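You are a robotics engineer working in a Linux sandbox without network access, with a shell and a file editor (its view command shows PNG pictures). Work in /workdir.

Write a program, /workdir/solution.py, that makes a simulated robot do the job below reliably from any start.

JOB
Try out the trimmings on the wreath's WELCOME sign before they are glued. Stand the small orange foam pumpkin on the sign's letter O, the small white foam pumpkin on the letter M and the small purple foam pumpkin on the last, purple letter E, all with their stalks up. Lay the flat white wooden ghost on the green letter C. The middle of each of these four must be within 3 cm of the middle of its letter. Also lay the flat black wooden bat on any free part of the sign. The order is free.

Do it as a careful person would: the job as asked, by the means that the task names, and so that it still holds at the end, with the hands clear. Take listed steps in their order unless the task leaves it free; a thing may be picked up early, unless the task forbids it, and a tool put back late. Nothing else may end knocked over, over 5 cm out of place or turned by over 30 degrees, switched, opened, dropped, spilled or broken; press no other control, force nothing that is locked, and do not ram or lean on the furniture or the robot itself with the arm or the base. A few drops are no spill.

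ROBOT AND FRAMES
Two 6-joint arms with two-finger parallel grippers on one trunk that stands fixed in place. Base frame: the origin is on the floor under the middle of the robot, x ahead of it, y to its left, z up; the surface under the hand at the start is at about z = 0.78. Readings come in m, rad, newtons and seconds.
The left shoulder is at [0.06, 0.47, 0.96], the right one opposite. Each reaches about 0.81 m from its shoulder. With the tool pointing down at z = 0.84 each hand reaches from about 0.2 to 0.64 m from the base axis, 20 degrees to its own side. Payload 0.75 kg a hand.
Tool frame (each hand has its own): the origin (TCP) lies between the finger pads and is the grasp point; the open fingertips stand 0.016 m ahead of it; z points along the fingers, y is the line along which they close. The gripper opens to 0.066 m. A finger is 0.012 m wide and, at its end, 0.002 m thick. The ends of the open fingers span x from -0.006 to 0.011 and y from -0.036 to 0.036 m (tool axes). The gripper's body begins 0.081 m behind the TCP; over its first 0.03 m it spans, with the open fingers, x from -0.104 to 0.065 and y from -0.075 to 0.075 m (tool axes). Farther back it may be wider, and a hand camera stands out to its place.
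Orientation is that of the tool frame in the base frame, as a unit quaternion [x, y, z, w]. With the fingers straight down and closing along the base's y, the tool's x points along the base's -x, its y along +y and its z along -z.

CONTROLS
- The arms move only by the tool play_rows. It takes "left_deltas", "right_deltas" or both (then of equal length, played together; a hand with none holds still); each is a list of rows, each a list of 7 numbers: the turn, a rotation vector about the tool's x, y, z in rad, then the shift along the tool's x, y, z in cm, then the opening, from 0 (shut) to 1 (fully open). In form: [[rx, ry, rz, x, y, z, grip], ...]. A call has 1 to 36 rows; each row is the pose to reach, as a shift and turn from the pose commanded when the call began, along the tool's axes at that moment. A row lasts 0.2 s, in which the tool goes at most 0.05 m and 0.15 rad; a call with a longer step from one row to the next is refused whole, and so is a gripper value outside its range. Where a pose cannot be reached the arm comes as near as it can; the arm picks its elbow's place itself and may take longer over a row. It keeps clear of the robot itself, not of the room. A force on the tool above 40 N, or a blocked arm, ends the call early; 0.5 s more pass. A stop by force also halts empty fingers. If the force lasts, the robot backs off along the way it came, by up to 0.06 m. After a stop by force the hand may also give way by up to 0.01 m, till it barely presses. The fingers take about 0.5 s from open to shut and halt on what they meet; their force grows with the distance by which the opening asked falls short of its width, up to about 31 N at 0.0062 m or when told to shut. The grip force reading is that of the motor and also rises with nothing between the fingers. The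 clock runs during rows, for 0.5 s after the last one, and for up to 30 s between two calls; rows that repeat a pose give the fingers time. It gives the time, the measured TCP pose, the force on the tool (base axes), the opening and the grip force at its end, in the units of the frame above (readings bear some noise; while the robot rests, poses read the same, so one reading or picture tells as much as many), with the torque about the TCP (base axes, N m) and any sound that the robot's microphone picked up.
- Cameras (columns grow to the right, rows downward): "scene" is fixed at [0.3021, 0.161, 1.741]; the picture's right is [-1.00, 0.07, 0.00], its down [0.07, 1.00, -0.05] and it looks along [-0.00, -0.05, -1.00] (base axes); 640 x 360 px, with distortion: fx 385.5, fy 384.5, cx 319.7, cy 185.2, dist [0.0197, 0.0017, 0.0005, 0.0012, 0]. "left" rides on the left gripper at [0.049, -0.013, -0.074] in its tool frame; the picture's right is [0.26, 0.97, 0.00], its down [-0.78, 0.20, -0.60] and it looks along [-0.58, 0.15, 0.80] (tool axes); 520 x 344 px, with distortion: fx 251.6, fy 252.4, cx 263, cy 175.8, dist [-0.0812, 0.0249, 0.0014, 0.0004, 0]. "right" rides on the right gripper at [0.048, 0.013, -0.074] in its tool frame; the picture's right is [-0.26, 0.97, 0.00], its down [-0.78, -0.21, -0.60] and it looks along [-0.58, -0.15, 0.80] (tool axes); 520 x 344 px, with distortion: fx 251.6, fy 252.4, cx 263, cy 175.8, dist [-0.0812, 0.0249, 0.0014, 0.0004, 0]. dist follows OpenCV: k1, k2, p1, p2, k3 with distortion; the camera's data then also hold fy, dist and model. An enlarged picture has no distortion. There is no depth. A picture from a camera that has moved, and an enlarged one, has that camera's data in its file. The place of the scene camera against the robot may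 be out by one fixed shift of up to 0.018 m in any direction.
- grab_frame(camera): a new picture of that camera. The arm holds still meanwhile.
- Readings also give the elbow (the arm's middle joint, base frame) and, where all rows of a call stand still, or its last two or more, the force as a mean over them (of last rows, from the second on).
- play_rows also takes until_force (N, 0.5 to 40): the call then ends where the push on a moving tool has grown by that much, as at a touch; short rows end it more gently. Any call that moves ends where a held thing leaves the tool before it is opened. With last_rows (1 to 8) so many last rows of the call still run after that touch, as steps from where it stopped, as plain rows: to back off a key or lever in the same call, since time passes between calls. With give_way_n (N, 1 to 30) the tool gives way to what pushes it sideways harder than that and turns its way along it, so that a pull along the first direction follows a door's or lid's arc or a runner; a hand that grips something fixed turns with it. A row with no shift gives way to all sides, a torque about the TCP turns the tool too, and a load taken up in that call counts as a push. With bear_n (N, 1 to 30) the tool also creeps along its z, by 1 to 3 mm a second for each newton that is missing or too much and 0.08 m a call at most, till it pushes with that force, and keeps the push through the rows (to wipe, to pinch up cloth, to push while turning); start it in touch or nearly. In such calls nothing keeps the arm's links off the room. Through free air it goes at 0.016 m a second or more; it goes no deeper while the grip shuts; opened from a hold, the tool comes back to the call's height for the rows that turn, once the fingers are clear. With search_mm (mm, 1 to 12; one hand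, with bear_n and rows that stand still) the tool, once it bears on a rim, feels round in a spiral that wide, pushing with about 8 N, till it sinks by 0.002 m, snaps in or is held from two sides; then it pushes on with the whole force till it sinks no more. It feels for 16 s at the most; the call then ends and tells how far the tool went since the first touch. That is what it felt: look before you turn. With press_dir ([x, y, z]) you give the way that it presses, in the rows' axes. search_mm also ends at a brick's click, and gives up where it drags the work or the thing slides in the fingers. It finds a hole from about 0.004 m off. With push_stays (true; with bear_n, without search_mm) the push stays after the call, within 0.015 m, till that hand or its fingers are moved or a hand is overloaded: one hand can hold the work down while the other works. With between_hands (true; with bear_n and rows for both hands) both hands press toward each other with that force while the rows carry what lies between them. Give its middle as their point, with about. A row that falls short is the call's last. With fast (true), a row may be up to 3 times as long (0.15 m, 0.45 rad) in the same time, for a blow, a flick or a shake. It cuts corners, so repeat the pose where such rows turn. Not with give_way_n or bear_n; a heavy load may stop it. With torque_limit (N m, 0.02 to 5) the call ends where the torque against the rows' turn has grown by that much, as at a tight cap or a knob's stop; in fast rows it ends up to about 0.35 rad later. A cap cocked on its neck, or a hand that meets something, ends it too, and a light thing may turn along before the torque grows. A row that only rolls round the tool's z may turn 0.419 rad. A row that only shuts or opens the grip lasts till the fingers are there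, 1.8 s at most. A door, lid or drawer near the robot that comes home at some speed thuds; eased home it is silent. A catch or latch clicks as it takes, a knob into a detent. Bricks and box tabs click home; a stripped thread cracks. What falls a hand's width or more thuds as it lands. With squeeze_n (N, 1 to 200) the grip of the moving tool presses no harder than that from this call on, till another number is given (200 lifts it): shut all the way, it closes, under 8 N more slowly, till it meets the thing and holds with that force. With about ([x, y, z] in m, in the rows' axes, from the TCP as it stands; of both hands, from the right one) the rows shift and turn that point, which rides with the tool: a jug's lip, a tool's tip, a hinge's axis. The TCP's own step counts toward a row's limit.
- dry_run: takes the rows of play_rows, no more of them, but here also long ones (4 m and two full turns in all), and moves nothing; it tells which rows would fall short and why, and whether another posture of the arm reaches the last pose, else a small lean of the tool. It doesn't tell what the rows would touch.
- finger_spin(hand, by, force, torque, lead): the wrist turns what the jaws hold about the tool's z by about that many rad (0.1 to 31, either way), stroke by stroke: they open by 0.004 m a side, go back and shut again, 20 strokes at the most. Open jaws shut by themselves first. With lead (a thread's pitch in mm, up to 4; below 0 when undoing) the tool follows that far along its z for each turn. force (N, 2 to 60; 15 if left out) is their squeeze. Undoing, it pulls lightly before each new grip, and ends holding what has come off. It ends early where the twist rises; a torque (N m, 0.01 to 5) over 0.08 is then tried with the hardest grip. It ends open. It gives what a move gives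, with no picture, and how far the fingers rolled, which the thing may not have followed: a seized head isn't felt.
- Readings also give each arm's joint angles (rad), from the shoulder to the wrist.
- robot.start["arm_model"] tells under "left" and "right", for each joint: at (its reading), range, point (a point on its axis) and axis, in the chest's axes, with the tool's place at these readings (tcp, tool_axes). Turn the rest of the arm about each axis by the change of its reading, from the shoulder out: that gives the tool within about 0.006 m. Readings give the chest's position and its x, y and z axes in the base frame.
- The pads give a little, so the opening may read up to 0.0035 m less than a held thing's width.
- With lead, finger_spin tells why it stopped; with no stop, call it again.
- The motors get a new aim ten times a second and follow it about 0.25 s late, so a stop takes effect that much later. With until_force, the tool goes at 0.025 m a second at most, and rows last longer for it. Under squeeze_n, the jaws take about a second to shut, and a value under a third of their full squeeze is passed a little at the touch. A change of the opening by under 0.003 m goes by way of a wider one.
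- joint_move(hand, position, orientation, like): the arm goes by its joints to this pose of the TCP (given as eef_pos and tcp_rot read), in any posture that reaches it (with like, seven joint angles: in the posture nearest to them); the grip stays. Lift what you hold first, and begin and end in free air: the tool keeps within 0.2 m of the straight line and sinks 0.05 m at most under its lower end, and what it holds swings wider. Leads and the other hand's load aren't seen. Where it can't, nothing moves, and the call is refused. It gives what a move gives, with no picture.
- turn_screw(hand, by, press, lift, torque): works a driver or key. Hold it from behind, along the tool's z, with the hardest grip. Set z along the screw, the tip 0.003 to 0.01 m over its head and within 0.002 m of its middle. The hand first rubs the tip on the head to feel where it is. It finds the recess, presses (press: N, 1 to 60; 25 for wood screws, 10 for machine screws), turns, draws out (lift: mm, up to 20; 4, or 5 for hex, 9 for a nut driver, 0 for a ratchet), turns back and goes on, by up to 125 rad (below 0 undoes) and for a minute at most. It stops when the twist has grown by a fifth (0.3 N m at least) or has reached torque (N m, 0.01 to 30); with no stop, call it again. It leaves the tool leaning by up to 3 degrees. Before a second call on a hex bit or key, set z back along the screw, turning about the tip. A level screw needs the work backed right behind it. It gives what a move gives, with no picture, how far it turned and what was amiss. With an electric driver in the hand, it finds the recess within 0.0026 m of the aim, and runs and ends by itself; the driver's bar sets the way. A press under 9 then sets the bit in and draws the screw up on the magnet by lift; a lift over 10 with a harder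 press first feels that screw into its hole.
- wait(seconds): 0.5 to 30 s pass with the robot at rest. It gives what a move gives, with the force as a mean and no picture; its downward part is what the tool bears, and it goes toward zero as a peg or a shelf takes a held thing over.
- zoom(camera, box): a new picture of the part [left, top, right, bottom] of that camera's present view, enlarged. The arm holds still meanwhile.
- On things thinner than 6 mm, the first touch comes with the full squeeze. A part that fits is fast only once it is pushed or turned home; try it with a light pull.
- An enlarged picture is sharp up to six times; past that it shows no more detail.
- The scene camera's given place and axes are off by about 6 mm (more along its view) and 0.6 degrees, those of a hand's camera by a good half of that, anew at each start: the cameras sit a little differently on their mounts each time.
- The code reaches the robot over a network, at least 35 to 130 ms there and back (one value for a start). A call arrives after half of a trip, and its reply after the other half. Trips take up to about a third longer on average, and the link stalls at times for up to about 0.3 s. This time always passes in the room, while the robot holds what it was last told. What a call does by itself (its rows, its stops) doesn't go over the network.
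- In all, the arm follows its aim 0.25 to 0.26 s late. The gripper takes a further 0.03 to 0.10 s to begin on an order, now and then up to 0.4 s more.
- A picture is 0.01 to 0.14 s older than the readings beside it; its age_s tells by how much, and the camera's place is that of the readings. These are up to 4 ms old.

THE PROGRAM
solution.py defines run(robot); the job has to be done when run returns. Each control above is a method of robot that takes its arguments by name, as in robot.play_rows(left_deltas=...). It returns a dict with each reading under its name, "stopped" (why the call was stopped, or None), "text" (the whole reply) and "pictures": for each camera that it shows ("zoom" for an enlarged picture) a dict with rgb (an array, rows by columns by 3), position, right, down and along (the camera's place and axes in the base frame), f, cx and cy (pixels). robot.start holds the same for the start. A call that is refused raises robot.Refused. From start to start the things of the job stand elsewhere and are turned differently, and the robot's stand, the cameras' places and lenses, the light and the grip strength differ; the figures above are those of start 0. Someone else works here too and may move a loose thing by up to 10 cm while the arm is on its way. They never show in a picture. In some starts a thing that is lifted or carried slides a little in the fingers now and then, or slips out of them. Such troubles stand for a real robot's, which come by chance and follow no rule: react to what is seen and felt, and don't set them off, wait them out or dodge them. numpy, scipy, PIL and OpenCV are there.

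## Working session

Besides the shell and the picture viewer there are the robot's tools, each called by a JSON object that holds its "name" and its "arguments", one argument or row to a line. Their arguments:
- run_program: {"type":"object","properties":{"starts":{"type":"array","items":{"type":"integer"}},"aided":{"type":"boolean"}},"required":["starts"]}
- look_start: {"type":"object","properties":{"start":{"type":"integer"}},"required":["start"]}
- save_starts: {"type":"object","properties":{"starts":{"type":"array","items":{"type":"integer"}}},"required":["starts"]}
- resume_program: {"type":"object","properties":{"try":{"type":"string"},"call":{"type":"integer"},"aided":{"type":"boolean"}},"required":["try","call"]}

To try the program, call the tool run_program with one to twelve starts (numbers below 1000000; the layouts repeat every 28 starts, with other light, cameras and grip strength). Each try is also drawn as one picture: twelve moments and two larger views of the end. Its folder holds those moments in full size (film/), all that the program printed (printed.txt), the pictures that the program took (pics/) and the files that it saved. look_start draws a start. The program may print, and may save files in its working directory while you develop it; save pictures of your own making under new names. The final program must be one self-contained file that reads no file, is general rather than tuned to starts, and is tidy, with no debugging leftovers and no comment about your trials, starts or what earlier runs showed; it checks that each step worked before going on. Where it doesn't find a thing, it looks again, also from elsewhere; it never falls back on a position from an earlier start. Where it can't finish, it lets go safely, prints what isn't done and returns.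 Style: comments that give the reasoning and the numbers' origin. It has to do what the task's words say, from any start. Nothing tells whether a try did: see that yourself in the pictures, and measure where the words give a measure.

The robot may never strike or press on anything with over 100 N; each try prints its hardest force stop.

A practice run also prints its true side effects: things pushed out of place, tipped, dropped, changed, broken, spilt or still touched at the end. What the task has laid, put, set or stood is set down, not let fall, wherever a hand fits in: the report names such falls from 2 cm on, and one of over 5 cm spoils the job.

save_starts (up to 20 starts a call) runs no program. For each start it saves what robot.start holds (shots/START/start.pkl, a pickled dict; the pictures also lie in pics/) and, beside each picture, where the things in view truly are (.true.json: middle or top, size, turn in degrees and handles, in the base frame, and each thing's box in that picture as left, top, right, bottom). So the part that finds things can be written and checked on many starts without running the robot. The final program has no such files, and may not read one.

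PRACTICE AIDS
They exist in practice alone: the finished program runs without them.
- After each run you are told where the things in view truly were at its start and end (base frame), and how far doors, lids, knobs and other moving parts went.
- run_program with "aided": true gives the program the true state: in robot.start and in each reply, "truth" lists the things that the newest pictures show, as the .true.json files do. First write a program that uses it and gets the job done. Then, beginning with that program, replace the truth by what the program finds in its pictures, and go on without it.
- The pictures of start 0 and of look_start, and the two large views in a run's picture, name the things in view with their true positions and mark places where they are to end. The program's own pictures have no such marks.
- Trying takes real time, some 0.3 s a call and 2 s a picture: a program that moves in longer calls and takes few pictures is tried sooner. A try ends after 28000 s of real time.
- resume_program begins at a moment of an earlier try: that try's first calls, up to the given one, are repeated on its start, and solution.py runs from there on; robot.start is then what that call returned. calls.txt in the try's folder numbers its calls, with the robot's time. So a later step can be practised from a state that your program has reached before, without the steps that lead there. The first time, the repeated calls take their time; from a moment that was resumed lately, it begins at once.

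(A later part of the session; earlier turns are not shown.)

```bash
cd /workdir; cat dev/p2_arm.py; cat dev/p4_debug.py; cat dev/build.sh; cat dev/ed.py
```

```text
# ---------------------------------------------------------------------------
# The arms. An "aim" is [x, y, z, yaw, lean] of the TCP in the survey's frame: the
# fingers point down, leaning forward toward the heading `yaw`, and close level.
# ---------------------------------------------------------------------------

FULL_OPENING = 0.066
TIP_CORNER = np.array([0.0085, 0.0, 0.016])     # a fingertip's corner on the camera's side
HAND_LENGTH = 0.200             # from wrist to TCP in the arm model
# From shoulder to wrist the straight arm is 0.607 m long. In the last 20 mm of that, the
# joints' friction reads as a force near the 40 N at which the robot stops.
REACH = 0.587
JOINTS = [0, 1, 3, 4, 5, 6]     # the third of the seven readings is a fixed joint
TRAVEL_HEIGHT = TABLE + 0.13    # the fingertips pass 6 cm above the stalks

# What calibration may adjust, with the error to expect in each: the joints' zeros,
# the shoulder's sag per metre of reach, shift and scale of the survey's frame, and
# shift and turn of the hand camera on its mount.
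ZEROS, SAG, SHIFT, SCALE = slice(0, 6), 6, slice(7, 10), 10
MOUNT_SHIFT, MOUNT_TURN = slice(11, 14), slice(14, 17)
SPREAD = np.r_[[0.02] * 3, [0.05] * 3, 0.02, [0.02] * 3, 0.012, [0.004] * 3, [0.006] * 3]


class Setback(Exception):
    """A step did not work out; the next round starts from a fresh look."""


def tool_axes(yaw, lean):
    return Rotation.from_euler("ZY", [yaw, np.pi - lean]).as_matrix()


def pose_gap(goal, pose):
    return np.r_[goal[0] - pose[0], Rotation.from_matrix(goal[1] @ pose[1].T).as_rotvec()]


class Arm:
    def __init__(self, robot, side):
        self.robot, self.side, self.reading = robot, side, robot.start
        self.outward = 1 if side == "left" else -1
        self.model = {key: np.array(value) for key, value in robot.start["arm_model"][side].items()}
        self.chest = np.array(robot.start["chest position"])
        self.errors = np.zeros(len(SPREAD))
        self.command = np.array(self.read("eef_pos")), Rotation.from_quat(self.read("tcp_rot")).as_matrix()
        self.command_known = False
        self.opening = FULL_OPENING
        # Friction leaves each joint behind its command, the shoulder by over a centimetre
        # at the hand. The lead it needs is learnt for both ways of moving.
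        self.leads = np.array([[-3, -32, -5, -5, -15, -5], [3, 12, 12, 5, -6, 5]]) / 1000
        self.rising = np.zeros(6, int)
        camera, (tcp, axes) = View.of(robot.start["pictures"][side]), self.command
        self.mount = axes.T @ (camera.position - tcp), axes.T @ camera.axes
        self.beside_fingers = camera.usable

    def read(self, name):
        return self.reading[f"{self.side}_{name}"]

    def joints(self):
        return np.array(self.read("joint angles"))[JOINTS]

    def chain(self, joints):
        """TCP, tool axes and Jacobian by the robot's own model."""
        turn, shift, hinges = np.eye(3), self.chest, []
        for k, angle in zip(JOINTS, joints):
            axis, point = self.model["axis"][k], self.model["point"][k]
            hinges.append((turn @ axis, turn @ point + shift))
            step = cv2.Rodrigues(axis * (angle - self.model["at"][k]))[0]
            turn, shift = turn @ step, shift + turn @ (point - step @ point)
        tcp = turn @ self.model["tcp"] + shift
        axes, points = np.array(hinges).transpose(1, 0, 2)
        return tcp, turn @ self.model["tool_axes"].T, np.c_[np.cross(axes, tcp - points), axes].T

    def tool_pose(self, joints, errors):
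        """Where the tool truly is, in the survey's frame, at these joint readings."""
        joints = joints + errors[ZEROS]
        joints[1] += errors[SAG] * (length((self.chain(joints)[0] - self.model["point"][1])[:2]) - 0.45)
        tcp, axes, _ = self.chain(joints)
        return self.in_survey(tcp, errors), axes

    @staticmethod
    def in_survey(point, errors):
        return point + errors[SHIFT] + errors[SCALE] * (point - [0.4, 0, TABLE])

    def camera_pose(self, joints, errors):
        tcp, axes = self.tool_pose(joints, errors)
        return (tcp + axes @ (self.mount[0] + errors[MOUNT_SHIFT]),
                axes @ cv2.Rodrigues(errors[MOUNT_TURN])[0] @ self.mount[1])

    def shoulder(self):
        return self.in_survey(self.chest + self.model["point"][1], self.errors)

    def heading(self, xy):
        """The yaw that points straight away from the shoulder."""
        away = xy - self.shoulder()[:2]
        return np.arctan2(away[..., 1], away[..., 0])

    def aim_at(self, tcp, yaw, lean):
        """An aim whose yaw is within half a turn of the heading, as the wrist's roll is."""
        heading = self.heading(tcp[:2])
        return np.r_[tcp, heading + wrapped(yaw - heading), lean]

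    def aim(self):
        """Where the hand is now."""
        tcp, axes = self.tool_pose(self.joints(), self.errors)
        return self.aim_at(tcp, np.arctan2(-axes[0, 1], axes[1, 1]), np.arcsin(-axes[2, 0]))

    def within_reach(self, aim):
        """The aim, drawn in toward the shoulder if the arm would be stretched too far."""
        wrist = aim[:3] - HAND_LENGTH * tool_axes(*aim[3:])[:, 2] - self.shoulder()
        allowed = np.sqrt(REACH ** 2 - wrist[2] ** 2)
        return aim - np.r_[wrist[:2] * max(0, 1 - allowed / length(wrist[:2])), 0, 0, 0]

    def joints_for(self, aim, joints):
        goal = aim[:3], tool_axes(*aim[3:])
        for _ in range(5):
            gap = pose_gap(goal, self.tool_pose(joints, self.errors))
            jacobian = self.chain(joints)[2]
            joints = joints + np.linalg.solve(jacobian.T @ jacobian + 1e-5 * np.eye(6), jacobian.T @ gap)
        return joints

    def call(self, control, **arguments):
        try:
            self.reading = control(**arguments)
        except self.robot.Refused as refusal:
            raise Setback(str(refusal)) from refusal

    def play(self, poses, **options):
        """Command these poses, one a row."""
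        for first in range(0, len(poses), 36):
            batch, (tcp, axes) = poses[first:first + 36], self.command
            rows = [np.r_[Rotation.from_matrix(axes.T @ turn).as_rotvec(),
                          100 * axes.T @ (place - tcp), self.opening / FULL_OPENING].tolist()
                    for place, turn in batch]
            self.call(self.robot.play_rows, **{f"{self.side}_deltas": rows}, **options)
            self.command = batch[-1]
            stopped, text = self.reading["stopped"], self.reading["text"]
            if stopped or "out of reach" in text or "commanded pose is now" in text:
                self.command, self.command_known = self.chain(self.joints())[:2], False
                raise Setback(stopped or "the hand did not get there")

    def move(self, *aims, speed=0.15):
        """Go along straight lines through the aims, slowing down toward the last."""
        corners = np.array([self.aim(), *aims])
        legs = np.diff(corners, axis=0)
        # In rows of 0.2 s. Of a row's 0.15 rad, 0.04 are left for changes of the lead.
        marks = np.r_[0, np.cumsum(np.maximum(length(legs[:, :3]) / (0.2 * speed), length(legs[:, 3:]) / 0.11))]
        to_go = np.r_[0, 0, 0.1, 0.4, np.arange(1, marks[-1])]
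        joints = turning_point = self.joints()
        rising, poses = self.rising.copy(), []
        for mark in marks[-1] - to_go[to_go <= marks[-1]][::-1]:
            aim = np.array([np.interp(mark, marks, column) for column in corners.T])
            joints = self.joints_for(self.within_reach(aim), joints)
            under_way = np.abs(joints - turning_point) > 0.002
            rising[under_way] = (joints > turning_point)[under_way]
            turning_point = np.where(under_way, joints, turning_point)
            lead = self.leads[rising, range(6)]
            if not poses:               # take up the friction first, so all joints start together
                poses = self.steps(self.command, self.chain(self.joints() + lead)[:2])
            poses += self.steps(poses[-1], self.chain(joints + lead)[:2])
        self.play(poses)
        self.rising, self.last_lead = rising, joints + lead - self.joints()
        debug("move", self, aims[-1])

    @staticmethod
    def steps(start, end):
        """The way between two poses in as many steps as the rows' limits ask for."""
        gap = pose_gap(end, start)
        count = int(max(length(gap[:3]) / 0.048, length(gap[3:]) / 0.145)) + 1
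        return [(start[0] + part[:3], cv2.Rodrigues(part[3:])[0] @ start[1])
                for part in np.outer(np.arange(1, count + 1) / count, gap)]

    def go(self, *aims, within=0.01, speed=0.15):
        """Move through free air, learning the joints' leads, till the last aim is met."""
        for _ in range(4):
            self.move(*aims, speed=speed)
            self.leads[self.rising, range(6)] = np.clip(self.last_lead, -0.06, 0.06)
            aims = aims[-1:]
            if length((self.within_reach(aims[0]) - self.aim())[:3]) < within:
                return

    def nudge(self, rise):
        self.play([(self.command[0] + [0, 0, rise], self.command[1])] * 2)
        debug("nudge", self, rise)

    def touch_down(self, lowest):
        """Sink in small steps till the floor stops the hand, and then barely bear on it."""
        # The shoulder gives way by a radian for 450 N m, so the hand is stiffer near it.
        give = length(self.aim()[:2] - self.shoulder()[:2]) ** 2 / 450
        step = np.clip(6 * give, 0.001, 0.003)
        while self.aim()[2] > lowest:
            before = self.read("eef_pos")[2]
            self.nudge(-step)
            if before - self.read("eef_pos")[2] < step / 3:
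                break
        # Friction keeps the push up; the hand would lift off at a reading of -9 N.
        self.nudge(np.clip(self.read("contact_force")[2] + 3, 0, 30) * give)

    def grip(self, opening, **options):
        self.opening = opening
        self.play([self.command] * 4, **options)

    def park(self):
        """Rise, and swing out to the side, clear of the scene camera's view."""
        here = self.aim()
        if here[2] < TRAVEL_HEIGHT:
            self.go(np.r_[here[:2], TRAVEL_HEIGHT + 0.02, here[3:]], within=0.03)
        if not self.command_known:
            # Rows count from the commanded pose, which no reading tells; this sets it.
            tcp, axes = self.chain(self.joints())[:2]
            self.call(self.robot.joint_move, hand=self.side, position=tcp.tolist(),
                      orientation=Rotation.from_matrix(axes).as_quat().tolist(),
                      like=list(self.read("joint angles")))
            self.command, self.command_known = (tcp, axes), True
        self.opening = FULL_OPENING
        if not self.parked():
            side = self.outward
            self.move(self.gate(), np.array([0.22, 0.70 * side, 1.0, 45 * DEG * side, 0]))

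    def parked(self):
        return abs(self.read("eef_pos")[1]) > 0.65 and self.read("eef_pos")[0] < 0.28

    def gate(self):
        """An aim in front of the shoulder, by which the hand leaves and enters its park."""
        return np.array([0.35, 0.50 * self.outward, 0.98, 0, 0])

    def travel(self, aim, within):
        """Bring the empty hand to an aim from above."""
        here = self.aim()
        risen = np.r_[here[:2], max(here[2], TRAVEL_HEIGHT), here[3:]]
        above = np.r_[aim[:2], max(aim[2] + 0.02, TRAVEL_HEIGHT), aim[3:]]
        self.go(self.gate() if self.parked() else risen, above, aim, within=within)

    def look(self):
        picture = self.robot.grab_frame(camera=self.side)["pictures"][self.side]
        position, axes = self.camera_pose(self.joints(), self.errors)
        return replace(View.of(picture), position=position, axes=axes, usable=self.beside_fingers)

    def tip_pixels(self, view, errors, nudge=0.0):
        """Where the open fingertips' corners belong in the hand camera's picture."""
        corners = np.array([TIP_CORNER + [nudge, side * (FULL_OPENING / 2 - nudge), nudge / 2] for side in (-1, 1)])
        return replace(view, position=self.mount[0] + errors[MOUNT_SHIFT],
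                       axes=cv2.Rodrigues(errors[MOUNT_TURN])[0] @ self.mount[1]).project(corners)

    def find_fingers(self, views):
        """Mask the open fingers, which are black in every view; give their corners' pixels."""
        dark = np.max([blurred(view.rgb.max(axis=2), 0.7) for view in views], axis=0) < 80
        _, labels, stats, _ = cv2.connectedComponentsWithStats(dark.astype(np.uint8))
        fingers = dark & (stats[:, cv2.CC_STAT_AREA] > 2000)[labels]
        self.beside_fingers = 1 - cv2.dilate(fingers.astype(np.uint8), np.ones((7, 7)))
        pixels, nominal = np.argwhere(fingers)[:, ::-1], np.zeros(len(SPREAD))
        corners = []
        for guess, beyond in zip(self.tip_pixels(views[0], nominal), self.tip_pixels(views[0], nominal, 0.001)):
            near = pixels[length(pixels - guess) < 50]
            corners.append(near[(near @ (beyond - guess)).argmax()] if len(near) else guess)
        return np.array(corners)

    def calibrate(self, survey, sign):
        """Look at the sign in several postures and fit the arm's errors to those views."""
        along = sorted((sign.to_world([u, 0]) for u in (-0.17, -0.06, 0.06, 0.17)),
                       key=lambda xy: length(xy - self.shoulder()[:2]))
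        start = View.of(self.robot.start["pictures"][self.side])
        sightings = []
        # Each posture: the spot looked at, the yaw off the heading, and the lean.
        for postures in (((0, 0, 0), (0, -55, 0), (2, 0, 20), (1, 60, 0)),
                         ((1, 30, 15), (1, -30, 0), (0, 25, 10))):
            shots = []
            for spot, off, lean in postures:
                yaw = self.heading(along[spot]) + off * DEG * self.outward
                back = turned([0.03 + 0.15 * np.sin(lean * DEG), 0], yaw)
                self.travel(np.r_[along[spot] - back, TRAVEL_HEIGHT, yaw, lean * DEG], within=0.05)
                shots.append((self.joints(), self.look()))
            tips = self.find_fingers([start] + [view for _, view in shots])
            for joints, view in shots:
                view = registered(replace(view, usable=self.beside_fingers), survey, sign)
                if view:
                    sightings.append((joints, (view.position, view.axes)))

            def misfit(errors):
                # Backlash leaves about 1 mm and 4 mrad in each view; a corner is good to a pixel.
                gaps = [pose_gap(pose, self.camera_pose(joints, errors)) / np.repeat([0.001, 0.004], 3)
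                        for joints, pose in sightings]
                return np.r_[np.ravel(gaps), (self.tip_pixels(start, errors) - tips).ravel(), errors / SPREAD]

            fit = least_squares(misfit, self.errors, loss="soft_l1", f_scale=2, x_scale=SPREAD)
            self.errors = fit.x
            debug("cal", self, fit, len(sightings))
            if (np.abs(fit.fun[:6 * len(sightings)]).reshape(-1, 6).max(axis=1) < 3).sum() >= 4:
                return
        if len(sightings) < 2:
            raise Setback(f"the {self.side} hand's pictures do not match the survey")


import pickle, time
np.set_printoptions(precision=1, suppress=True, linewidth=200)
_LOG, _TXT, _VIEWS, _STATE = [], [], {}, {}
def debug(kind, *a):
    if kind == "find":
        view, name, area, known, found = a
        if id(view.rgb) not in _VIEWS:
            _VIEWS[id(view.rgb)] = (view, dict(vars(view), rgb=cv2.imencode(".jpg", view.rgb, [cv2.IMWRITE_JPEG_QUALITY, 97, cv2.IMWRITE_JPEG_SAMPLING_FACTOR, cv2.IMWRITE_JPEG_SAMPLING_FACTOR_444])[1], usable=cv2.imencode(".png", view.usable)[1]))
        _LOG.append((_VIEWS[id(view.rgb)][1], name, area, {k: dict(vars(v)) for k, v in known.items()}, [dict(vars(f)) for f in found], _STATE.get("truth")))
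        f = found[0]
        _TXT.append("  find#%d %s %s %s yaw %.0f score %.2f/%.2f %s" % (len(_LOG) - 1, "S" if view.position[2] > 1.4 else "H", name, 1000 * f.xy, f.yaw / DEG, f.score, max([g.score for g in found if length(g.xy - f.xy) > .02 and getattr(g, "same", 0) <= 0.6], default=0), "up %d tilt %.0f same %.2f" % (f.tilt == 0, f.tilt / DEG, getattr(f, "same", 0))))
    elif kind == "move":
        arm, aim = a
        u = np.array([1000] * 3 + [1 / DEG] * 2)
        _TXT.append("    move %s %s err %s lead %s F %s t %s" % (arm.side[0], (aim * u).round(), (arm.aim() - arm.within_reach(aim)) * u, (1000 * arm.last_lead).round(), arm.read("contact_force"), arm.reading["clock"]))
    elif kind == "cues":
        _STATE["cues"] = a
    elif kind == "same":
        a[0].same = a[1]
    elif kind == "nudge":
        arm, rise = a
        _TXT.append("    nudge %.1f at %s ez %.1f F %s T %s" % (1000 * rise, 1000 * arm.aim()[:3], 1000 * arm.read("eef_pos")[2], arm.read("contact_force"), arm.read("wrist_torque")))
    elif kind == "cal":
        arm, fit, n = a
        _TXT.append("cal %s n %d %s\n   res %s tips %s" % (arm.side, n, (1000 * fit.x).round(), np.abs(fit.fun[:6 * n]).reshape(-1, 6).max(axis=1), fit.fun[6 * n:6 * n + 4]))
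    elif kind == "grip":
        arm, name, aim = a
        _TXT.append("  grip %s w %.1f f %s off %s F %s t %s" % (name, 1000 * arm.read("gripper_width"), arm.read("finger_force"), 1000 * (arm.aim() - aim)[:3], arm.read("contact_force"), arm.reading["clock"]))
        if _STATE.get("pics"): arm.look()
    elif kind == "plan":
        name, cost, arm, pick, relay = a
        _TXT.append("plan %s cost %.1f %s %s relay %s" % (name, cost, arm and arm.side, arm and pick * ([1000] * 3 + [1 / DEG] * 2), relay and relay.side or False))
    else:
        _TXT.append("  %s %s" % (kind, " ".join(map(str, a))))
class _Spy:
    def __init__(self, r): self._r = r
    def __getattr__(self, n):
        f = getattr(self._r, n)
        if n in ("start", "Refused"): return f
        def g(**k):
            r = f(**k)
            if r.get("pictures"): _STATE["truth"] = r.get("truth")
            odd = [l for l in r["text"].split("\n") if not l.startswith(("clock", "left_", "right_", "chest", "stops so far", "left joints allow", "right joints allow", "taken")) and "times; it has" not in l]
            if odd or r["stopped"]: _TXT.append("!! %s t %s" % ([o.split("(the readings")[0].split("; the commanded")[0] for o in odd], r.get("clock")))
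            return r
        return g
_run = run
def run(robot):
    _STATE["pics"] = PICS
    try:
        _run(_Spy(robot))
    finally:
        open("out.txt", "w").write("\n".join(_TXT) + "\n")
        pickle.dump(_LOG, open("log.pkl", "wb"))
cd /workdir; cat dev/p1_see.py dev/p2_arm.py dev/p3_job.py dev/p4_debug.py > solution.py; echo "PICS=${1:-0}" >> solution.py; python3 -c "import solution"; cp solution.py dev/sol.py
class Ed:
    def __init__(s,p): s.p=p; s.s=open(p).read()
    def rep(s,a,b):
        assert s.s.count(a)==1,(s.s.count(a),a)
        s.s=s.s.replace(a,b)
    def between(s,a,b,new):
        assert s.s.count(a)==1,(s.s.count(a),a)
        i=s.s.index(a); j=s.s.index(b,i); s.s=s.s[:i]+new+s.s[j:]
    def save(s): open(s.p,'w').write(s.s)
```

```bash
cd /workdir; cat dev/p1_see.py
```

```text
"""Set three foam pumpkins, a wooden ghost and a wooden bat on the WELCOME sign.

The work goes in rounds. With both arms parked the scene camera surveys the table;
one trimming that is not in its place is then fetched, and the next survey checks
the result. So a missed grip, a slip or a thing moved by someone else only costs
another round.

All places are kept as the scene camera sees them. Each arm is fitted to that frame
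by matching its hand camera's pictures to the survey, which takes out the errors of
the camera mounts and of the joint readings together. Units are m, rad and N.
"""
from dataclasses import dataclass, replace
from itertools import product

import cv2
import numpy as np
from scipy.optimize import least_squares
from scipy.spatial.transform import Rotation

DEG = np.pi / 180


def symmetric(right_half_mm):
    """A closed outline in metres from its right half in millimetres."""
    half = np.array(right_half_mm) / 1000
    return np.vstack([half, half[::-1] * [-1, 1]])


def turned(points, yaw):
    c, s = np.cos(yaw), np.sin(yaw)
    return np.asarray(points) @ np.array([[c, s], [-s, c]])


def wrapped(angle):
    return (angle + np.pi) % (2 * np.pi) - np.pi


def length(vectors):
    return np.linalg.norm(vectors, axis=-1)


# ---------------------------------------------------------------------------
# The things. Sizes and outlines are measured on enlarged views from above.
# ---------------------------------------------------------------------------

TABLE = 0.78
SIGN_FACE = TABLE + 0.004       # 3 mm board, one edge resting on the 2 mm cutting mat
WORK_AREA = np.array([[0.14, -0.66], [0.74, 0.66]])     # what the two hands can reach

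SIGN_HALF = np.array([0.230, 0.075])    # of its shortest plank; own x runs from W to E
# The seven pennants of W, E, L, C, O, M, E hang from a sagging string.
LETTERS = np.array([(0.0645 * k, 0.001 + 0.0015 * k * k) for k in range(-3, 4)])
PENNANT = symmetric([(28, 42), (28, -28), (0, -51)])
PENNANTS = [at + turned(PENNANT, 0.03 * (k - 3)) for k, at in enumerate(LETTERS)]
# How each pennant differs from the brown board in green, red/green and blue/green.
ORANGE, CREAM, PURPLE, GREEN = (1, 1, -1), (1, -1, 0), (1, 0, 1), (1, -1, -1)
PENNANT_TINTS = np.array([ORANGE, CREAM, PURPLE, GREEN, ORANGE, CREAM, PURPLE])

PLY = 0.003                     # thickness of ghost and bat
OUTLINES = {
    "ghost": symmetric([(0, 32), (9, 30), (16, 20), (17, 6), (26, 8), (28, 2), (19, -8),
                        (22, -31), (13, -26), (7, -32), (0, -27.5)]),
    "bat": symmetric([(2, 12), (6, 17.5), (7, 7), (14, 7.5), (20, 18.5), (31, 14.5),
                      (40, 4.5), (42, -10.5), (34, -5), (26.5, -5), (20, -13.5),
                      (14, -8), (7, -10), (0, -18.5)]),
}
CIRCLE = np.array([turned([1, 0], angle) for angle in np.arange(0, 360, 15) * DEG])
PUMPKIN_RADIUS = 0.025
PUMPKIN_MIDDLE = 0.020          # height of its widest girth
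# Body and stalk as stacks of rings: their radius, and their height over that middle.
BODY = [(0.011 + 0.0133 * np.cos(a), 0.018 * np.sin(a)) for a in np.arange(-90, 91, 15) * DEG]
STALK = np.array([(0.004, 0.015), (0.004, 0.029)])
RESTS = np.array([0, 49, 89]) * DEG     # the tilts at which a pumpkin can lie still
PUMPKINS = ("purple pumpkin", "white pumpkin", "orange pumpkin")

# Spread by 2 mm a letter, the pumpkins leave the fingers more room.
GOALS = {name: LETTERS[3 + k] + [0.002 * k, 0]
         for k, name in enumerate(("ghost", *PUMPKINS[::-1]))}
# Unless something is in the way, the ghost goes on while the sign is bare, then the
# pumpkins from the end inward, so that each has one tall neighbour at most.
TRIMMINGS = ("ghost", *PUMPKINS, "bat")


@dataclass
class Thing:
    """Something that rests on a floor, the table or the sign. A pumpkin's stalk is off
    the vertical by `tilt`, toward the heading `yaw`."""
    name: str
    xy: np.ndarray
    yaw: float
    tilt: float
    floor: float
    score: float

    def to_world(self, points):
        return self.xy + turned(points, self.yaw)

    def to_own(self, points):
        return turned(points - self.xy, -self.yaw)

    def rim(self):
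        return self.to_world(OUTLINES.get(self.name, PUMPKIN_RADIUS * CIRCLE))

    def inset(self, points):
        """How far points lie inside its edge, or its box if it is flat; negative outside."""
        if self.name in PUMPKINS:
            return PUMPKIN_RADIUS - length(points - self.xy)
        half = SIGN_HALF if self.name == "sign" else OUTLINES[self.name].max(axis=0)
        return (half - np.abs(self.to_own(points))).min(axis=-1)


# ---------------------------------------------------------------------------
# Seeing
# ---------------------------------------------------------------------------

@dataclass
class View:
    """A picture with its lens, its camera's pose and a mask of the usable pixels."""
    rgb: np.ndarray
    lens: np.ndarray
    dist: np.ndarray
    position: np.ndarray
    axes: np.ndarray
    usable: np.ndarray

    @classmethod
    def of(cls, picture):
        lens = np.array([[picture["f"], 0, picture["cx"]],
                         [0, picture.get("fy", picture["f"]), picture["cy"]], [0, 0, 1.0]])
        axes = np.array([picture["right"], picture["down"], picture["along"]]).T
        return cls(picture["rgb"], lens, np.array(picture.get("dist", np.zeros(5)), float),
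                   np.array(picture["position"]), Rotation.from_matrix(axes).as_matrix(),
                   np.ones(picture["rgb"].shape[:2], np.uint8))

    def project(self, points):
        local = (points - self.position) @ self.axes
        depth = np.maximum(local[..., 2], 0.3 * length(local))  # keeps the rear out of view
        x, y = local[..., 0] / depth, local[..., 1] / depth
        k1, k2, p1, p2, k3 = self.dist
        r = x * x + y * y
        gain = 1 + r * (k1 + r * (k2 + r * k3))
        bent = np.stack([x * gain + 2 * p1 * x * y + p2 * (r + 2 * x * x),
                         y * gain + 2 * p2 * x * y + p1 * (r + 2 * y * y)], axis=-1)
        return bent * np.diag(self.lens)[:2] + self.lens[:2, 2]

    def cast(self, points, z):
        """Where the rays through these points meet the level plane at height z."""
        rays = points - self.position
        return (self.position + rays * ((z - self.position[2]) / rays[:, 2])[:, None])[:, :2]

    def from_above(self, xy, z):
        """The picture laid on a grid of places at height z, and where it is valid."""
        pixels = self.project(lifted(xy, z)).astype(np.float32)
        image = cv2.remap(self.rgb, pixels, None, cv2.INTER_LINEAR,
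                          borderMode=cv2.BORDER_REPLICATE)
        return image.astype(np.float32), cv2.remap(self.usable, pixels, None, cv2.INTER_NEAREST)


def lifted(xy, z):
    return np.concatenate([xy, np.broadcast_to(z, xy.shape[:-1])[..., None]], axis=-1)


def grid(area, step):
    (x0, y0), (x1, y1) = area
    return np.stack(np.meshgrid(np.arange(x0, x1, step), np.arange(y0, y1, step)), axis=-1)


def around(xy, reach):
    return np.array([xy - reach, xy + reach])


def blurred(image, sigma):
    return cv2.GaussianBlur(image, (0, 0), sigma)


def stencil(outline, step, reach=None):
    """A filled outline as a kernel whose middle is the outline's origin."""
    size = 2 * int((reach or np.abs(outline).max()) / step + 2) + 1
    fine = np.zeros((4 * size, 4 * size), np.uint8)
    cv2.fillPoly(fine, [np.round(4 * outline / step + 2 * size - 0.5).astype(np.int32)], 255)
    return cv2.resize(fine, (size, size), interpolation=cv2.INTER_AREA).astype(np.float32) / 255


def summed(field, kernel):
    return cv2.filter2D(field.astype(np.float32), -1, kernel, borderType=cv2.BORDER_CONSTANT)


def girth(outline):
    return length(outline - np.roll(outline, 1, axis=0)).sum()


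def log_colours(view, xy, z):
    """Red, green and blue as logarithms, so that edges look alike in any light."""
    image, valid = view.from_above(xy, z)
    # The 12 grey levels keep the grain of black parts from counting as colour.
    return np.log(blurred(image, 1.0) + 12).transpose(2, 0, 1), valid


def inflow(channel, valid, faint):
    """A field whose sum inside an outline, over the outline's length, is the share of
    the outline along which the channel rises inward (Gauss's theorem). Slopes below
    `faint` count less, all stronger ones alike, so glare and shade matter little."""
    dy, dx = np.gradient(channel)
    weight = valid / np.sqrt(dx * dx + dy * dy + faint ** 2)
    return -np.gradient(dx * weight, axis=1) - np.gradient(dy * weight, axis=0)


def sign_scores(view, xy, step, yaws):
    (red, green, blue), valid = log_colours(view, xy, SIGN_FACE)
    fields = [inflow(channel, valid, 0.015) for channel in (green, red - green, blue - green)]
    total = np.abs(PENNANT_TINTS).sum() * girth(PENNANT) / step
    for yaw in yaws:
        shapes = np.array([stencil(turned(p, yaw), step, SIGN_HALF[0]) for p in PENNANTS])
        kernels = np.tensordot(PENNANT_TINTS.T, shapes, 1).astype(np.float32)
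        yield sum(summed(field, kernel) for field, kernel in zip(fields, kernels)) / total


def flat_scores(view, name, floor, xy, step, yaws):
    """In blue the ghost is lighter, in red the bat is darker, than wood, sign or mat."""
    (red, _, blue), valid = log_colours(view, xy, floor + PLY)
    field = inflow(blue if name == "ghost" else -red, valid, 0.03)
    outline = OUTLINES[name]
    for yaw in yaws:
        yield summed(field, stencil(turned(outline, yaw), step)) * step / girth(outline)


def foam_colour(name, colours):
    """From 0 to 1, how well each pixel suits this pumpkin. In log ratios, bare wood has
    red/green near 0.3 and green/blue near 0.4; orange foam has twice that, purple foam more
    blue than green. White foam has nearly no tint, and is not black even in deep shade."""
    red, green, blue = colours
    if name == "orange pumpkin":
        margins = red - green - 0.35, green - blue - 0.45
    elif name == "purple pumpkin":
        margins = red - green - 0.1, blue - green - 0.3
    else:
        margins = 0.6 - np.ptp(colours, axis=0), green - np.log(35)
    return np.clip(np.minimum(*margins) / 0.2, 0, 1)


def pumpkin_scores(view, name, floor, xy, step, yaws, tilt):
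    """A pumpkin has the right outline, the right colour within it and a dark stalk."""
    level, middle = floor + PUMPKIN_MIDDLE, xy.mean(axis=(0, 1))
    colours, valid = log_colours(view, xy, level)
    red, green, blue = colours
    foam, lightness = foam_colour(name, colours), red if name == "orange pumpkin" else blue
    # The rim may be lighter or darker than the ground, so edge directions are compared
    # by their doubled angles, as squares of complex numbers.
    slopes = [dx + 1j * dy for dy, dx in map(np.gradient, (green, 3 * (red - blue)))]
    edges = valid * sum(s * s for s in slopes) / (sum(abs(s) ** 2 for s in slopes) + 0.02 ** 2)

    def silhouette(rings, yaw):
        points = np.vstack([lifted(radius * CIRCLE, z) for radius, z in rings])
        points = Rotation.from_euler("ZY", [yaw, tilt]).apply(points) + [*middle, level]
        cast = (view.cast(points, level) - middle).astype(np.float32)
        return stencil(cv2.convexHull(cast)[:, 0], step, 0.055)

    def mean(field, kernel):
        return summed(field * valid, kernel) / max(kernel.sum(), 1)

    for yaw in yaws:
        body, stalk, collar = (silhouette(rings, yaw) for rings in (BODY, STALK, STALK * [3, 1]))
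        dy, dx = np.gradient(blurred(body, 0.7))
        normals = (dx + 1j * dy) ** 2 / (np.hypot(dx, dy) + 1e-6) / np.hypot(dx, dy).sum()
        rim = summed(edges.real, normals.real) + summed(edges.imag, normals.imag)
        # The stalk is bent, and may stand 4 mm off the middle to any side.
        dark = cv2.dilate(mean(lightness, collar - stalk) - mean(lightness, stalk),
                          stencil(0.004 * CIRCLE, step).round().astype(np.uint8))
        debug("cues", rim, dark, mean(foam, body))
        # Glare and the stalk may cover 40 % of the colour; under 30 % of it is no match.
        yield (rim + np.clip(dark, 0, 0.5) / 2) * np.clip(mean(foam, body) / 0.3 - 1, 0, 1)


def matches(view, name, floor, area, step, yaws, tilt=0, count=1, radius=np.inf):
    """The best places for a thing within `radius` of the area's middle."""
    xy = grid(area, step)
    if name == "sign":
        scores = sign_scores(view, xy, step, yaws)
    elif name in OUTLINES:
        scores = flat_scores(view, name, floor, xy, step, yaws)
    else:                               # an upright pumpkin looks alike at any yaw
        scores = pumpkin_scores(view, name, floor, xy, step, yaws if tilt else yaws[:1], tilt)
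    scores = np.array(list(scores))
    scores[:, length(xy - area.mean(axis=0)) > radius] = -1
    for _ in range(count):
        k, row, col = np.unravel_index(scores.argmax(), scores.shape)
        yield Thing(name, xy[row, col], yaws[k], tilt, floor, scores[k, row, col])
        scores[:, length(xy - xy[row, col]) < 0.02] = -1


def find_sign(view, area, radius=np.inf):
    """A coarse search and a fine one. Print that is not the sign scores under 0.25."""
    rough, = matches(view, "sign", TABLE, area, 0.003, np.arange(-180, 180, 2) * DEG,
                     radius=radius)
    sign, = matches(view, "sign", TABLE, around(rough.xy, 0.25), 0.0012,
                    rough.yaw + np.linspace(-1.6, 1.6, 9) * DEG, radius=0.012)
    debug("find", view, "sign", area, {}, [sign])
    return sign if sign.score > 0.25 else None


def candidates(view, name, area, sign, expected, known):
    """The six best matches in the area and the best at the expected place, each refined.
    `known` is the thing as the survey has it, if it does."""
    yaws = np.arange(-180, 180, 8) * DEG
    roughs = list(matches(view, name, TABLE, area, 0.002, yaws, count=6))
    if expected is not None:
        roughs += matches(view, name, TABLE, around(expected, 0.07), 0.002, yaws, radius=0.012)
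    for rough in roughs:
        if name in OUTLINES:
            poses = [(rough.yaw + np.linspace(-6, 6, 9) * DEG, 0)]
        elif known:     # seen at a slant, a stalk that points away looks like one that points up
            poses = [([known.yaw], known.tilt)]
        else:           # even on its side, a pumpkin gets half the score of an upright one
            poses = [(yaws[::3], tilt) for tilt in (RESTS if rough.score > 0.45 else RESTS[:1])]
        floor = SIGN_FACE if sign.inset(rough.xy) > 0 else TABLE
        for pose in poses:
            yield from matches(view, name, floor, around(rough.xy, 0.06), 0.0008, *pose,
                               radius=0.012)


def table_edge(view, sign):
    """The x of the table's near edge: the last step up in brightness before the sign, as
    floor and robot are much darker than the table's top."""
    xy = grid([(WORK_AREA[0, 0], -0.3), (sign.xy[0] - 0.1, 0.4)], 0.001)
    (red, _, _), _ = log_colours(view, xy, TABLE)
    steps = np.median(red[:, 6:] - red[:, :-6], axis=0)
    return xy[0, :-6, 0][steps > 0.2].max(initial=WORK_AREA[0, 0])


def detail(image):
    return blurred(image, 1.0) - blurred(image, 4.0)


def sign_patch(view, sign, spot):
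    """The pattern round a spot in the sign's own frame, as a unit vector."""
    image, valid = view.from_above(sign.to_world(grid(around(spot, 0.024), 0.0015)), SIGN_FACE)
    pattern = (detail(np.log(image + 12)) * valid[..., None]).ravel()
    return pattern / (length(pattern) + 1e-6)


def matched_patches(view, survey, sign, half, search):
    """Pairs of points: where this view puts a patch of the table, and where the survey
    has it. Patch size and search range are in mm."""
    height = view.position[2] - TABLE
    reach = min(1.7 * height, 0.33)     # beyond 60 degrees of slant the view is too coarse
    xy = grid(around(view.position[:2], reach + search / 1000), 0.001)
    on_sign = sign.inset(xy) > -0.005
    z = np.where(on_sign, SIGN_FACE, TABLE + 0.002)     # what else has a pattern is the mat
    (seen, valid), (mapped, _) = view.from_above(xy, z), survey.from_above(xy, z)
    seen, mapped = detail(seen), detail(mapped)
    valid[length(xy - view.position[:2]) > reach] = 0
    valid = cv2.erode(valid, np.ones((2 * half + 3, 2 * half + 3)))
    if search > 12:                     # the mat's grid repeats every 25 mm
        valid[~on_sign] = 0
    here, shifts, wide = [], [], half + search
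    for row, col in np.argwhere(valid[::12, ::12]) * 12:
        patch = seen[row - half:row + half + 1, col - half:col + half + 1]
        if patch.std() < 3:
            continue
        fit = cv2.matchTemplate(mapped[row - wide:row + wide + 1, col - wide:col + wide + 1],
                                patch, cv2.TM_CCOEFF_NORMED)
        v, u = np.unravel_index(fit.argmax(), fit.shape)
        if fit[v, u] > 0.55 and 0 < v < fit.shape[0] - 1 and 0 < u < fit.shape[1] - 1:
            du, dv = ((c - a) / (4 * b - 2 * a - 2 * c + 1e-9)      # a parabola's top
                      for a, b, c in (fit[v, u - 1:u + 2], fit[v - 1:v + 2, u]))
            here.append([*xy[row, col], z[row, col]])
            shifts.append([u + du - search, v + dv - search, 0])
    here = np.reshape(here, (-1, 3))
    return here, here + np.reshape(shifts, (-1, 3)) / 1000


def registered(view, survey, sign):
    """A hand camera's view with the pose at which it agrees with the survey, or None."""
    def moved(change):
        return replace(view, position=view.position + change[:3],
                       axes=Rotation.from_rotvec(change[3:]).as_matrix() @ view.axes)

    def misfit(change):
        other = moved(change)
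        points = other.position + (here - view.position) @ view.axes @ other.axes.T
        gaps = other.cast(points, there[:, 2]) - there[:, :2]
        return np.r_[gaps.ravel() / noise, change[:3] / 0.03, change[3:] / 0.1]

    for half, search, noise in ((20, 60, 0.003), (16, 10, 0.001), (14, 5, 0.0006), (14, 3, 0.0006)):
        here, there = matched_patches(view, survey, sign, half, search)
        if len(here) < 8:
            return None
        shifts = there - here
        alike = length(shifts[:, None] - shifts) < 0.010
        largest = alike[alike.sum(axis=1).argmax()]
        here, there = here[largest], there[largest]
        fit = least_squares(misfit, np.zeros(6), loss="soft_l1", x_scale=0.01)
        view = moved(fit.x)
    good = length(fit.fun[:-6].reshape(-1, 2)) * noise < 0.001
    debug("reg", good.sum(), len(good))
    return view if good.sum() >= 60 and good.mean() > 0.6 else None
```

```bash
cd /workdir; cat dev/x_mess.py; cat dev/plan28.py; cat dev/judge.py; cat dev/rounds.py; cat dev/brief.sh; cat dev/stretch.py; ls runs | tail -20; nproc
```

```text
_calibrate = Job.calibrate
def _messed(job):
    view = _calibrate(job)
    rng = np.random.default_rng(int(1e5 * job.sign.xy[0]))
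    def put(name, place_of, leans):
        nonlocal view
        for n in TRIMMINGS: job.find(view, n, WORK_AREA)
        thing = job.things[name]
        cost, grasp = cheapest([job.surroundings(name).plan_pick(a, thing, l) for a in job.arms for l in leans])
        if not np.isfinite(cost): return
        arm = grasp.arm
        try:
            grasp = job.pick_up(job.line_up(grasp))
            place = place_of(grasp)
            arm.go(arm.aim() + [0, 0, 0.025, 0, 0], place + [0, 0, 0.02, 0, 0], within=0.003, speed=0.1)
            job.let_go(grasp)
        except Setback as e:
            print("mess", name, e)
        job.expected.clear()
        view = job.survey()
    def at_edge(gap, turn):
        def place_of(grasp):
            t, s = grasp.thing, job.sign
            d = min((wrapped(s.yaw + turn + k * np.pi - t.yaw) for k in (0, 1)), key=lambda d: abs(wrapped(grasp.aim[3] + d + 0.6)))
            yaw = grasp.aim[3] + d
            load = grasp.load(yaw, grasp.aim[4])
            xy = np.array([0.2, s.xy[1] + (0.17 if t.name == "bat" else 0.075)])
            while s.inset(xy + load[:, :2]).max() < -gap: xy[0] += 0.001
            return grasp.arm.aim_at(np.r_[xy, grasp.aim[2] + 0.004], yaw, grasp.aim[4])
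        return place_of
    def tipped(by):
        def place_of(grasp):
            yaw = grasp.arm.heading(grasp.aim[:2]) + rng.uniform(-0.9, 0.9)
            return grasp.arm.aim_at(grasp.aim[:3] + [0.02, 0, 0.005], yaw, grasp.aim[4] + by * DEG)
        return place_of
    k = rng.integers(2)
    put("bat", at_edge([0.001, -0.014][k], 0), [0])
    put("ghost", at_edge([-0.012, -0.032][k], np.pi / 2), [0])
    put("purple pumpkin", tipped(82), [-38 * DEG])
    put("white pumpkin", tipped(48), [-5 * DEG])
    debug("MESSED")
    return view
Job.calibrate = _messed
import sys,json,glob,pickle,time,numpy as np
sys.path.insert(0,'dev'); import sol as S
from dataclasses import replace
from multiprocessing import Pool
class R: pass
def layout(k):
    r=R(); r.start=pickle.load(open(f'shots/{k}/start.pkl','rb'))
    ts={}
    for kk in (k,k+28):
      for f in glob.glob(f'shots/{kk}/pics/*.true.json'):
        for t in json.load(open(f))['things']:
            if t['name'] in ('wooden ghost','wooden bat','welcome sign','foam pumpkin'): ts[(t['name'],round(t['centre'][1],2))]=t
    job=S.Job(r)
    mk=lambda n,t:S.Thing(n,np.array(t['centre'][:2]),t['yaw']*S.DEG,0,S.TABLE,1)
    ps=sorted([t for t in ts.values() if t['name']=='foam pumpkin'],key=lambda t:t['centre'][1])
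    for n,t in zip(S.PUMPKINS,ps): job.things[n]=mk(n,t)
    for t in ts.values():
        n=t['name'].split()[1]
        if n=='sign': job.sign=mk(n,t)
        elif n!='pumpkin': job.things[n]=mk(n,t)
    job.edge=0.305 if k in (1,16,26) else 0.205 if k in (3,4,9,14,15,21,22) else 0.255
    return job
def one(k):
    job=layout(k); out='%2d n%d '%(k,len(job.things)); t0=time.process_time()
    for _ in range(12):
        names=[n for n in job.left_to_do() if n in job.things]
        if not names: break
        g,relay=job.next_move(names)
        if not g: out+=' STUCK %s'%names; break
        n=g.thing.name; su=job.surroundings(n); job.tries[n]+=1
        c1=su.plan_pick(g.arm,g.thing,g.aim[4])[0]; c2,pl=su.plan_place(g,relay)
        st=1000*max(S.length(a[:3]-S.HAND_LENGTH*S.tool_axes(*a[3:])[:,2]-g.arm.shoulder()) for a in (g.aim,pl))
        way=su.plan_carry(g,g.aim,pl)
        out+='| %s%s %s %.1f+%.1f L%d/%d%s%s '%(n[:2],'%d'%(g.width*1000) if n in S.PINCHES else '',g.arm.side[0],c1,c2,round(g.aim[4]/S.DEG),round(pl[4]/S.DEG),(' R'+relay.side[0]+'(%d,%d)'%tuple(1000*pl[:2]) if relay else '')+(' s%d'%st if st>565 else ''),' HIGH' if way[1][2]>0.855 else '')
        job.things[n]=replace(g.thing,xy=(pl[:3]+g.load(*pl[3:])[0])[:2],yaw=g.thing.yaw+pl[3]-g.aim[3],floor=S.TABLE if relay else S.SIGN_FACE,tilt=0)
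    return out+' %.0fs'%(time.process_time()-t0)
if __name__=='__main__':
    for o in Pool(2).map(one,range(28)): print(o)
"""stdin: start  ghost(x y)  sign(x y yaw)  bat(x y yaw)  white(x y) orange(x y) purple(x y), in mm"""
import sys,numpy as np
sys.path.insert(0,'dev'); import sol as S
for l in sys.stdin:
    if not l.strip(): continue
    v=list(map(float,l.split())); n=v[0]; own=lambda p:S.turned(np.array(p)-v[3:5],-v[5]*S.DEG)
    e=[np.hypot(*(own(p)-g)) for p,g in((v[1:3],(0,0)),(v[11:13],(68,4.5)),(v[9:11],(134.5,7.7)),(v[13:15],(202,13.2)))]
    e2=[np.hypot(*(own(p)-1000*S.LETTERS[k])) for p,k in((v[1:3],3),(v[11:13],4),(v[9:11],5),(v[13:15],6))]
    rim=own(v[6:8]+S.turned(1000*S.OUTLINES['bat'],v[8]*S.DEG))
    print('%d off marks C O M E %s | off print %s | bat middle %s, rim inside by %.0f'%(n,' '.join('%.0f'%x for x in e),' '.join('%.0f'%x for x in e2),own(v[6:8]).round(),(1000*S.SIGN_HALF-abs(rim)).min()))
import sys,re
for r in sys.argv[1:]:
    print('==',r); last={}; line=''
    for l in open(r+'/out.txt'):
        m=re.match(r'\s+find#(\d+) ([SH]) (\w+)[a-z ]* \[(.*?)\] yaw (\S+) score ([\d.]+).* tilt (\d+)',l)
        if m and m[2]=='S':
            v=[*map(float,m[4].split()),float(m[7])]
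            if m[3] not in last or max(abs(a-b) for a,b in zip(v,last[m[3]]))>4:
                line+=' %s#%s(%d,%d y%s%s %s)'%(m[3][:2],m[1],v[0],v[1],m[5],' T'+m[7] if v[2] else '',m[6]); last[m[3]]=v
        elif m: line+=' h'+m[6]
        m=re.match(r'plan (\w+).* cost (\S+) (\w+) \[(.*)\] relay (\w+)',l)
        if m: line+='\n%s %s %s %s %s:'%(m[1][:2],m[2],m[3][0],[round(float(x)) for x in m[4].split()[3:]],m[5][0])
        m=re.match(r'\s+grip .* w (\d+)',l)
        if m: line+=' w'+m[1]
        if l.startswith('!!'): line+=' !!'+l[4:130].strip()
        if 'MESSED' in l: line+='\nMESSED'
    print(line)
for r in "$@"; do echo "== $r"; grep -E -e '^(plan|!!|   res|  edge)' -e ' H ' -e '  grip' $r/out.txt | sed -E -e 's/  */ /g' -e 's/\. / /g' -e 's/ pumpkin//' -e 's/^ grip [a-z]+ w ([0-9]+).*/w\1/' -e 's/^ find#([0-9]+) H.*score ([0-9.]+).* up ([01]).*/#\1:\2u\3/' -e 's/u1$//' -e 's/ relay False//' -e 's/cost //' -e 's/\[ ?[-0-9.]+ [-0-9.]+ [-0-9.]+ ([-0-9.]+) ([-0-9.]+) ?\]/[\1 \2]/' -e 's/(edge 0....).*/\1/' | tr '\n' ' ' | sed -e 's/plan/|/g'; echo; cat $r/printed.txt | cut -c1-150; done
import re,glob,sys,pickle,numpy as np
sys.path.insert(0,'dev')
import sol as S
rows=[]
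for r in sorted(glob.glob(sys.argv[1])):
    n=int(r.split('start')[1]); st=pickle.load(open(f'shots/{n%28}/start.pkl','rb'))
    class R: start=st
    arms={s[0]:S.Arm(R,s) for s in('left','right')}
    seen=set()
    for l in open(r+'/out.txt'):
        m=re.match(r'cal (\w+) n \d+ \[(.*)\]',l)
        if m: arms[m[1][0]].errors=np.array(m[2].split(),float)/1000; seen.add(m[1][0])
        m=re.match(r'\s+move (\w) \[(.*?)\] err \[(.*?)\] lead .* F \[(.*?)\]',l)
        if m and m[1] in seen:
            a=arms[m[1]]; u=np.array([1000]*3+[1/S.DEG]*2)
            aim=a.within_reach(np.array(m[2].split(),float)/u)+np.array(m[3].split(),float)/u
            w=aim[:3]-S.HAND_LENGTH*S.tool_axes(*aim[3:])[:,2]-a.shoulder()
            rows.append((np.linalg.norm(w),np.linalg.norm(np.array(m[4].split(','),float)),n))
rows=np.array(rows)
for lo in list(np.arange(.15,.55,.05))+list(np.arange(.55,.61,.005)):
    hi=lo+(.05 if lo<.549 else .005); s=rows[(rows[:,0]>=lo)&(rows[:,0]<hi)]
    if len(s): print('%.3f n %d med %.1f p90 %.1f max %.1f (%d)'%(lo,len(s),np.median(s[:,1]),np.percentile(s[:,1],90),s[:,1].max(),s[s[:,1].argmax(),2]))
015_start78
015_start80
015_start82
015_start83
016_start100
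016_start105
016_start108
016_start109
016_start110
016_start111
016_start73
016_start85
016_start87
016_start93
016_start98
016_start99
017_start0
017_start10
017_start23
017_start8
2
```

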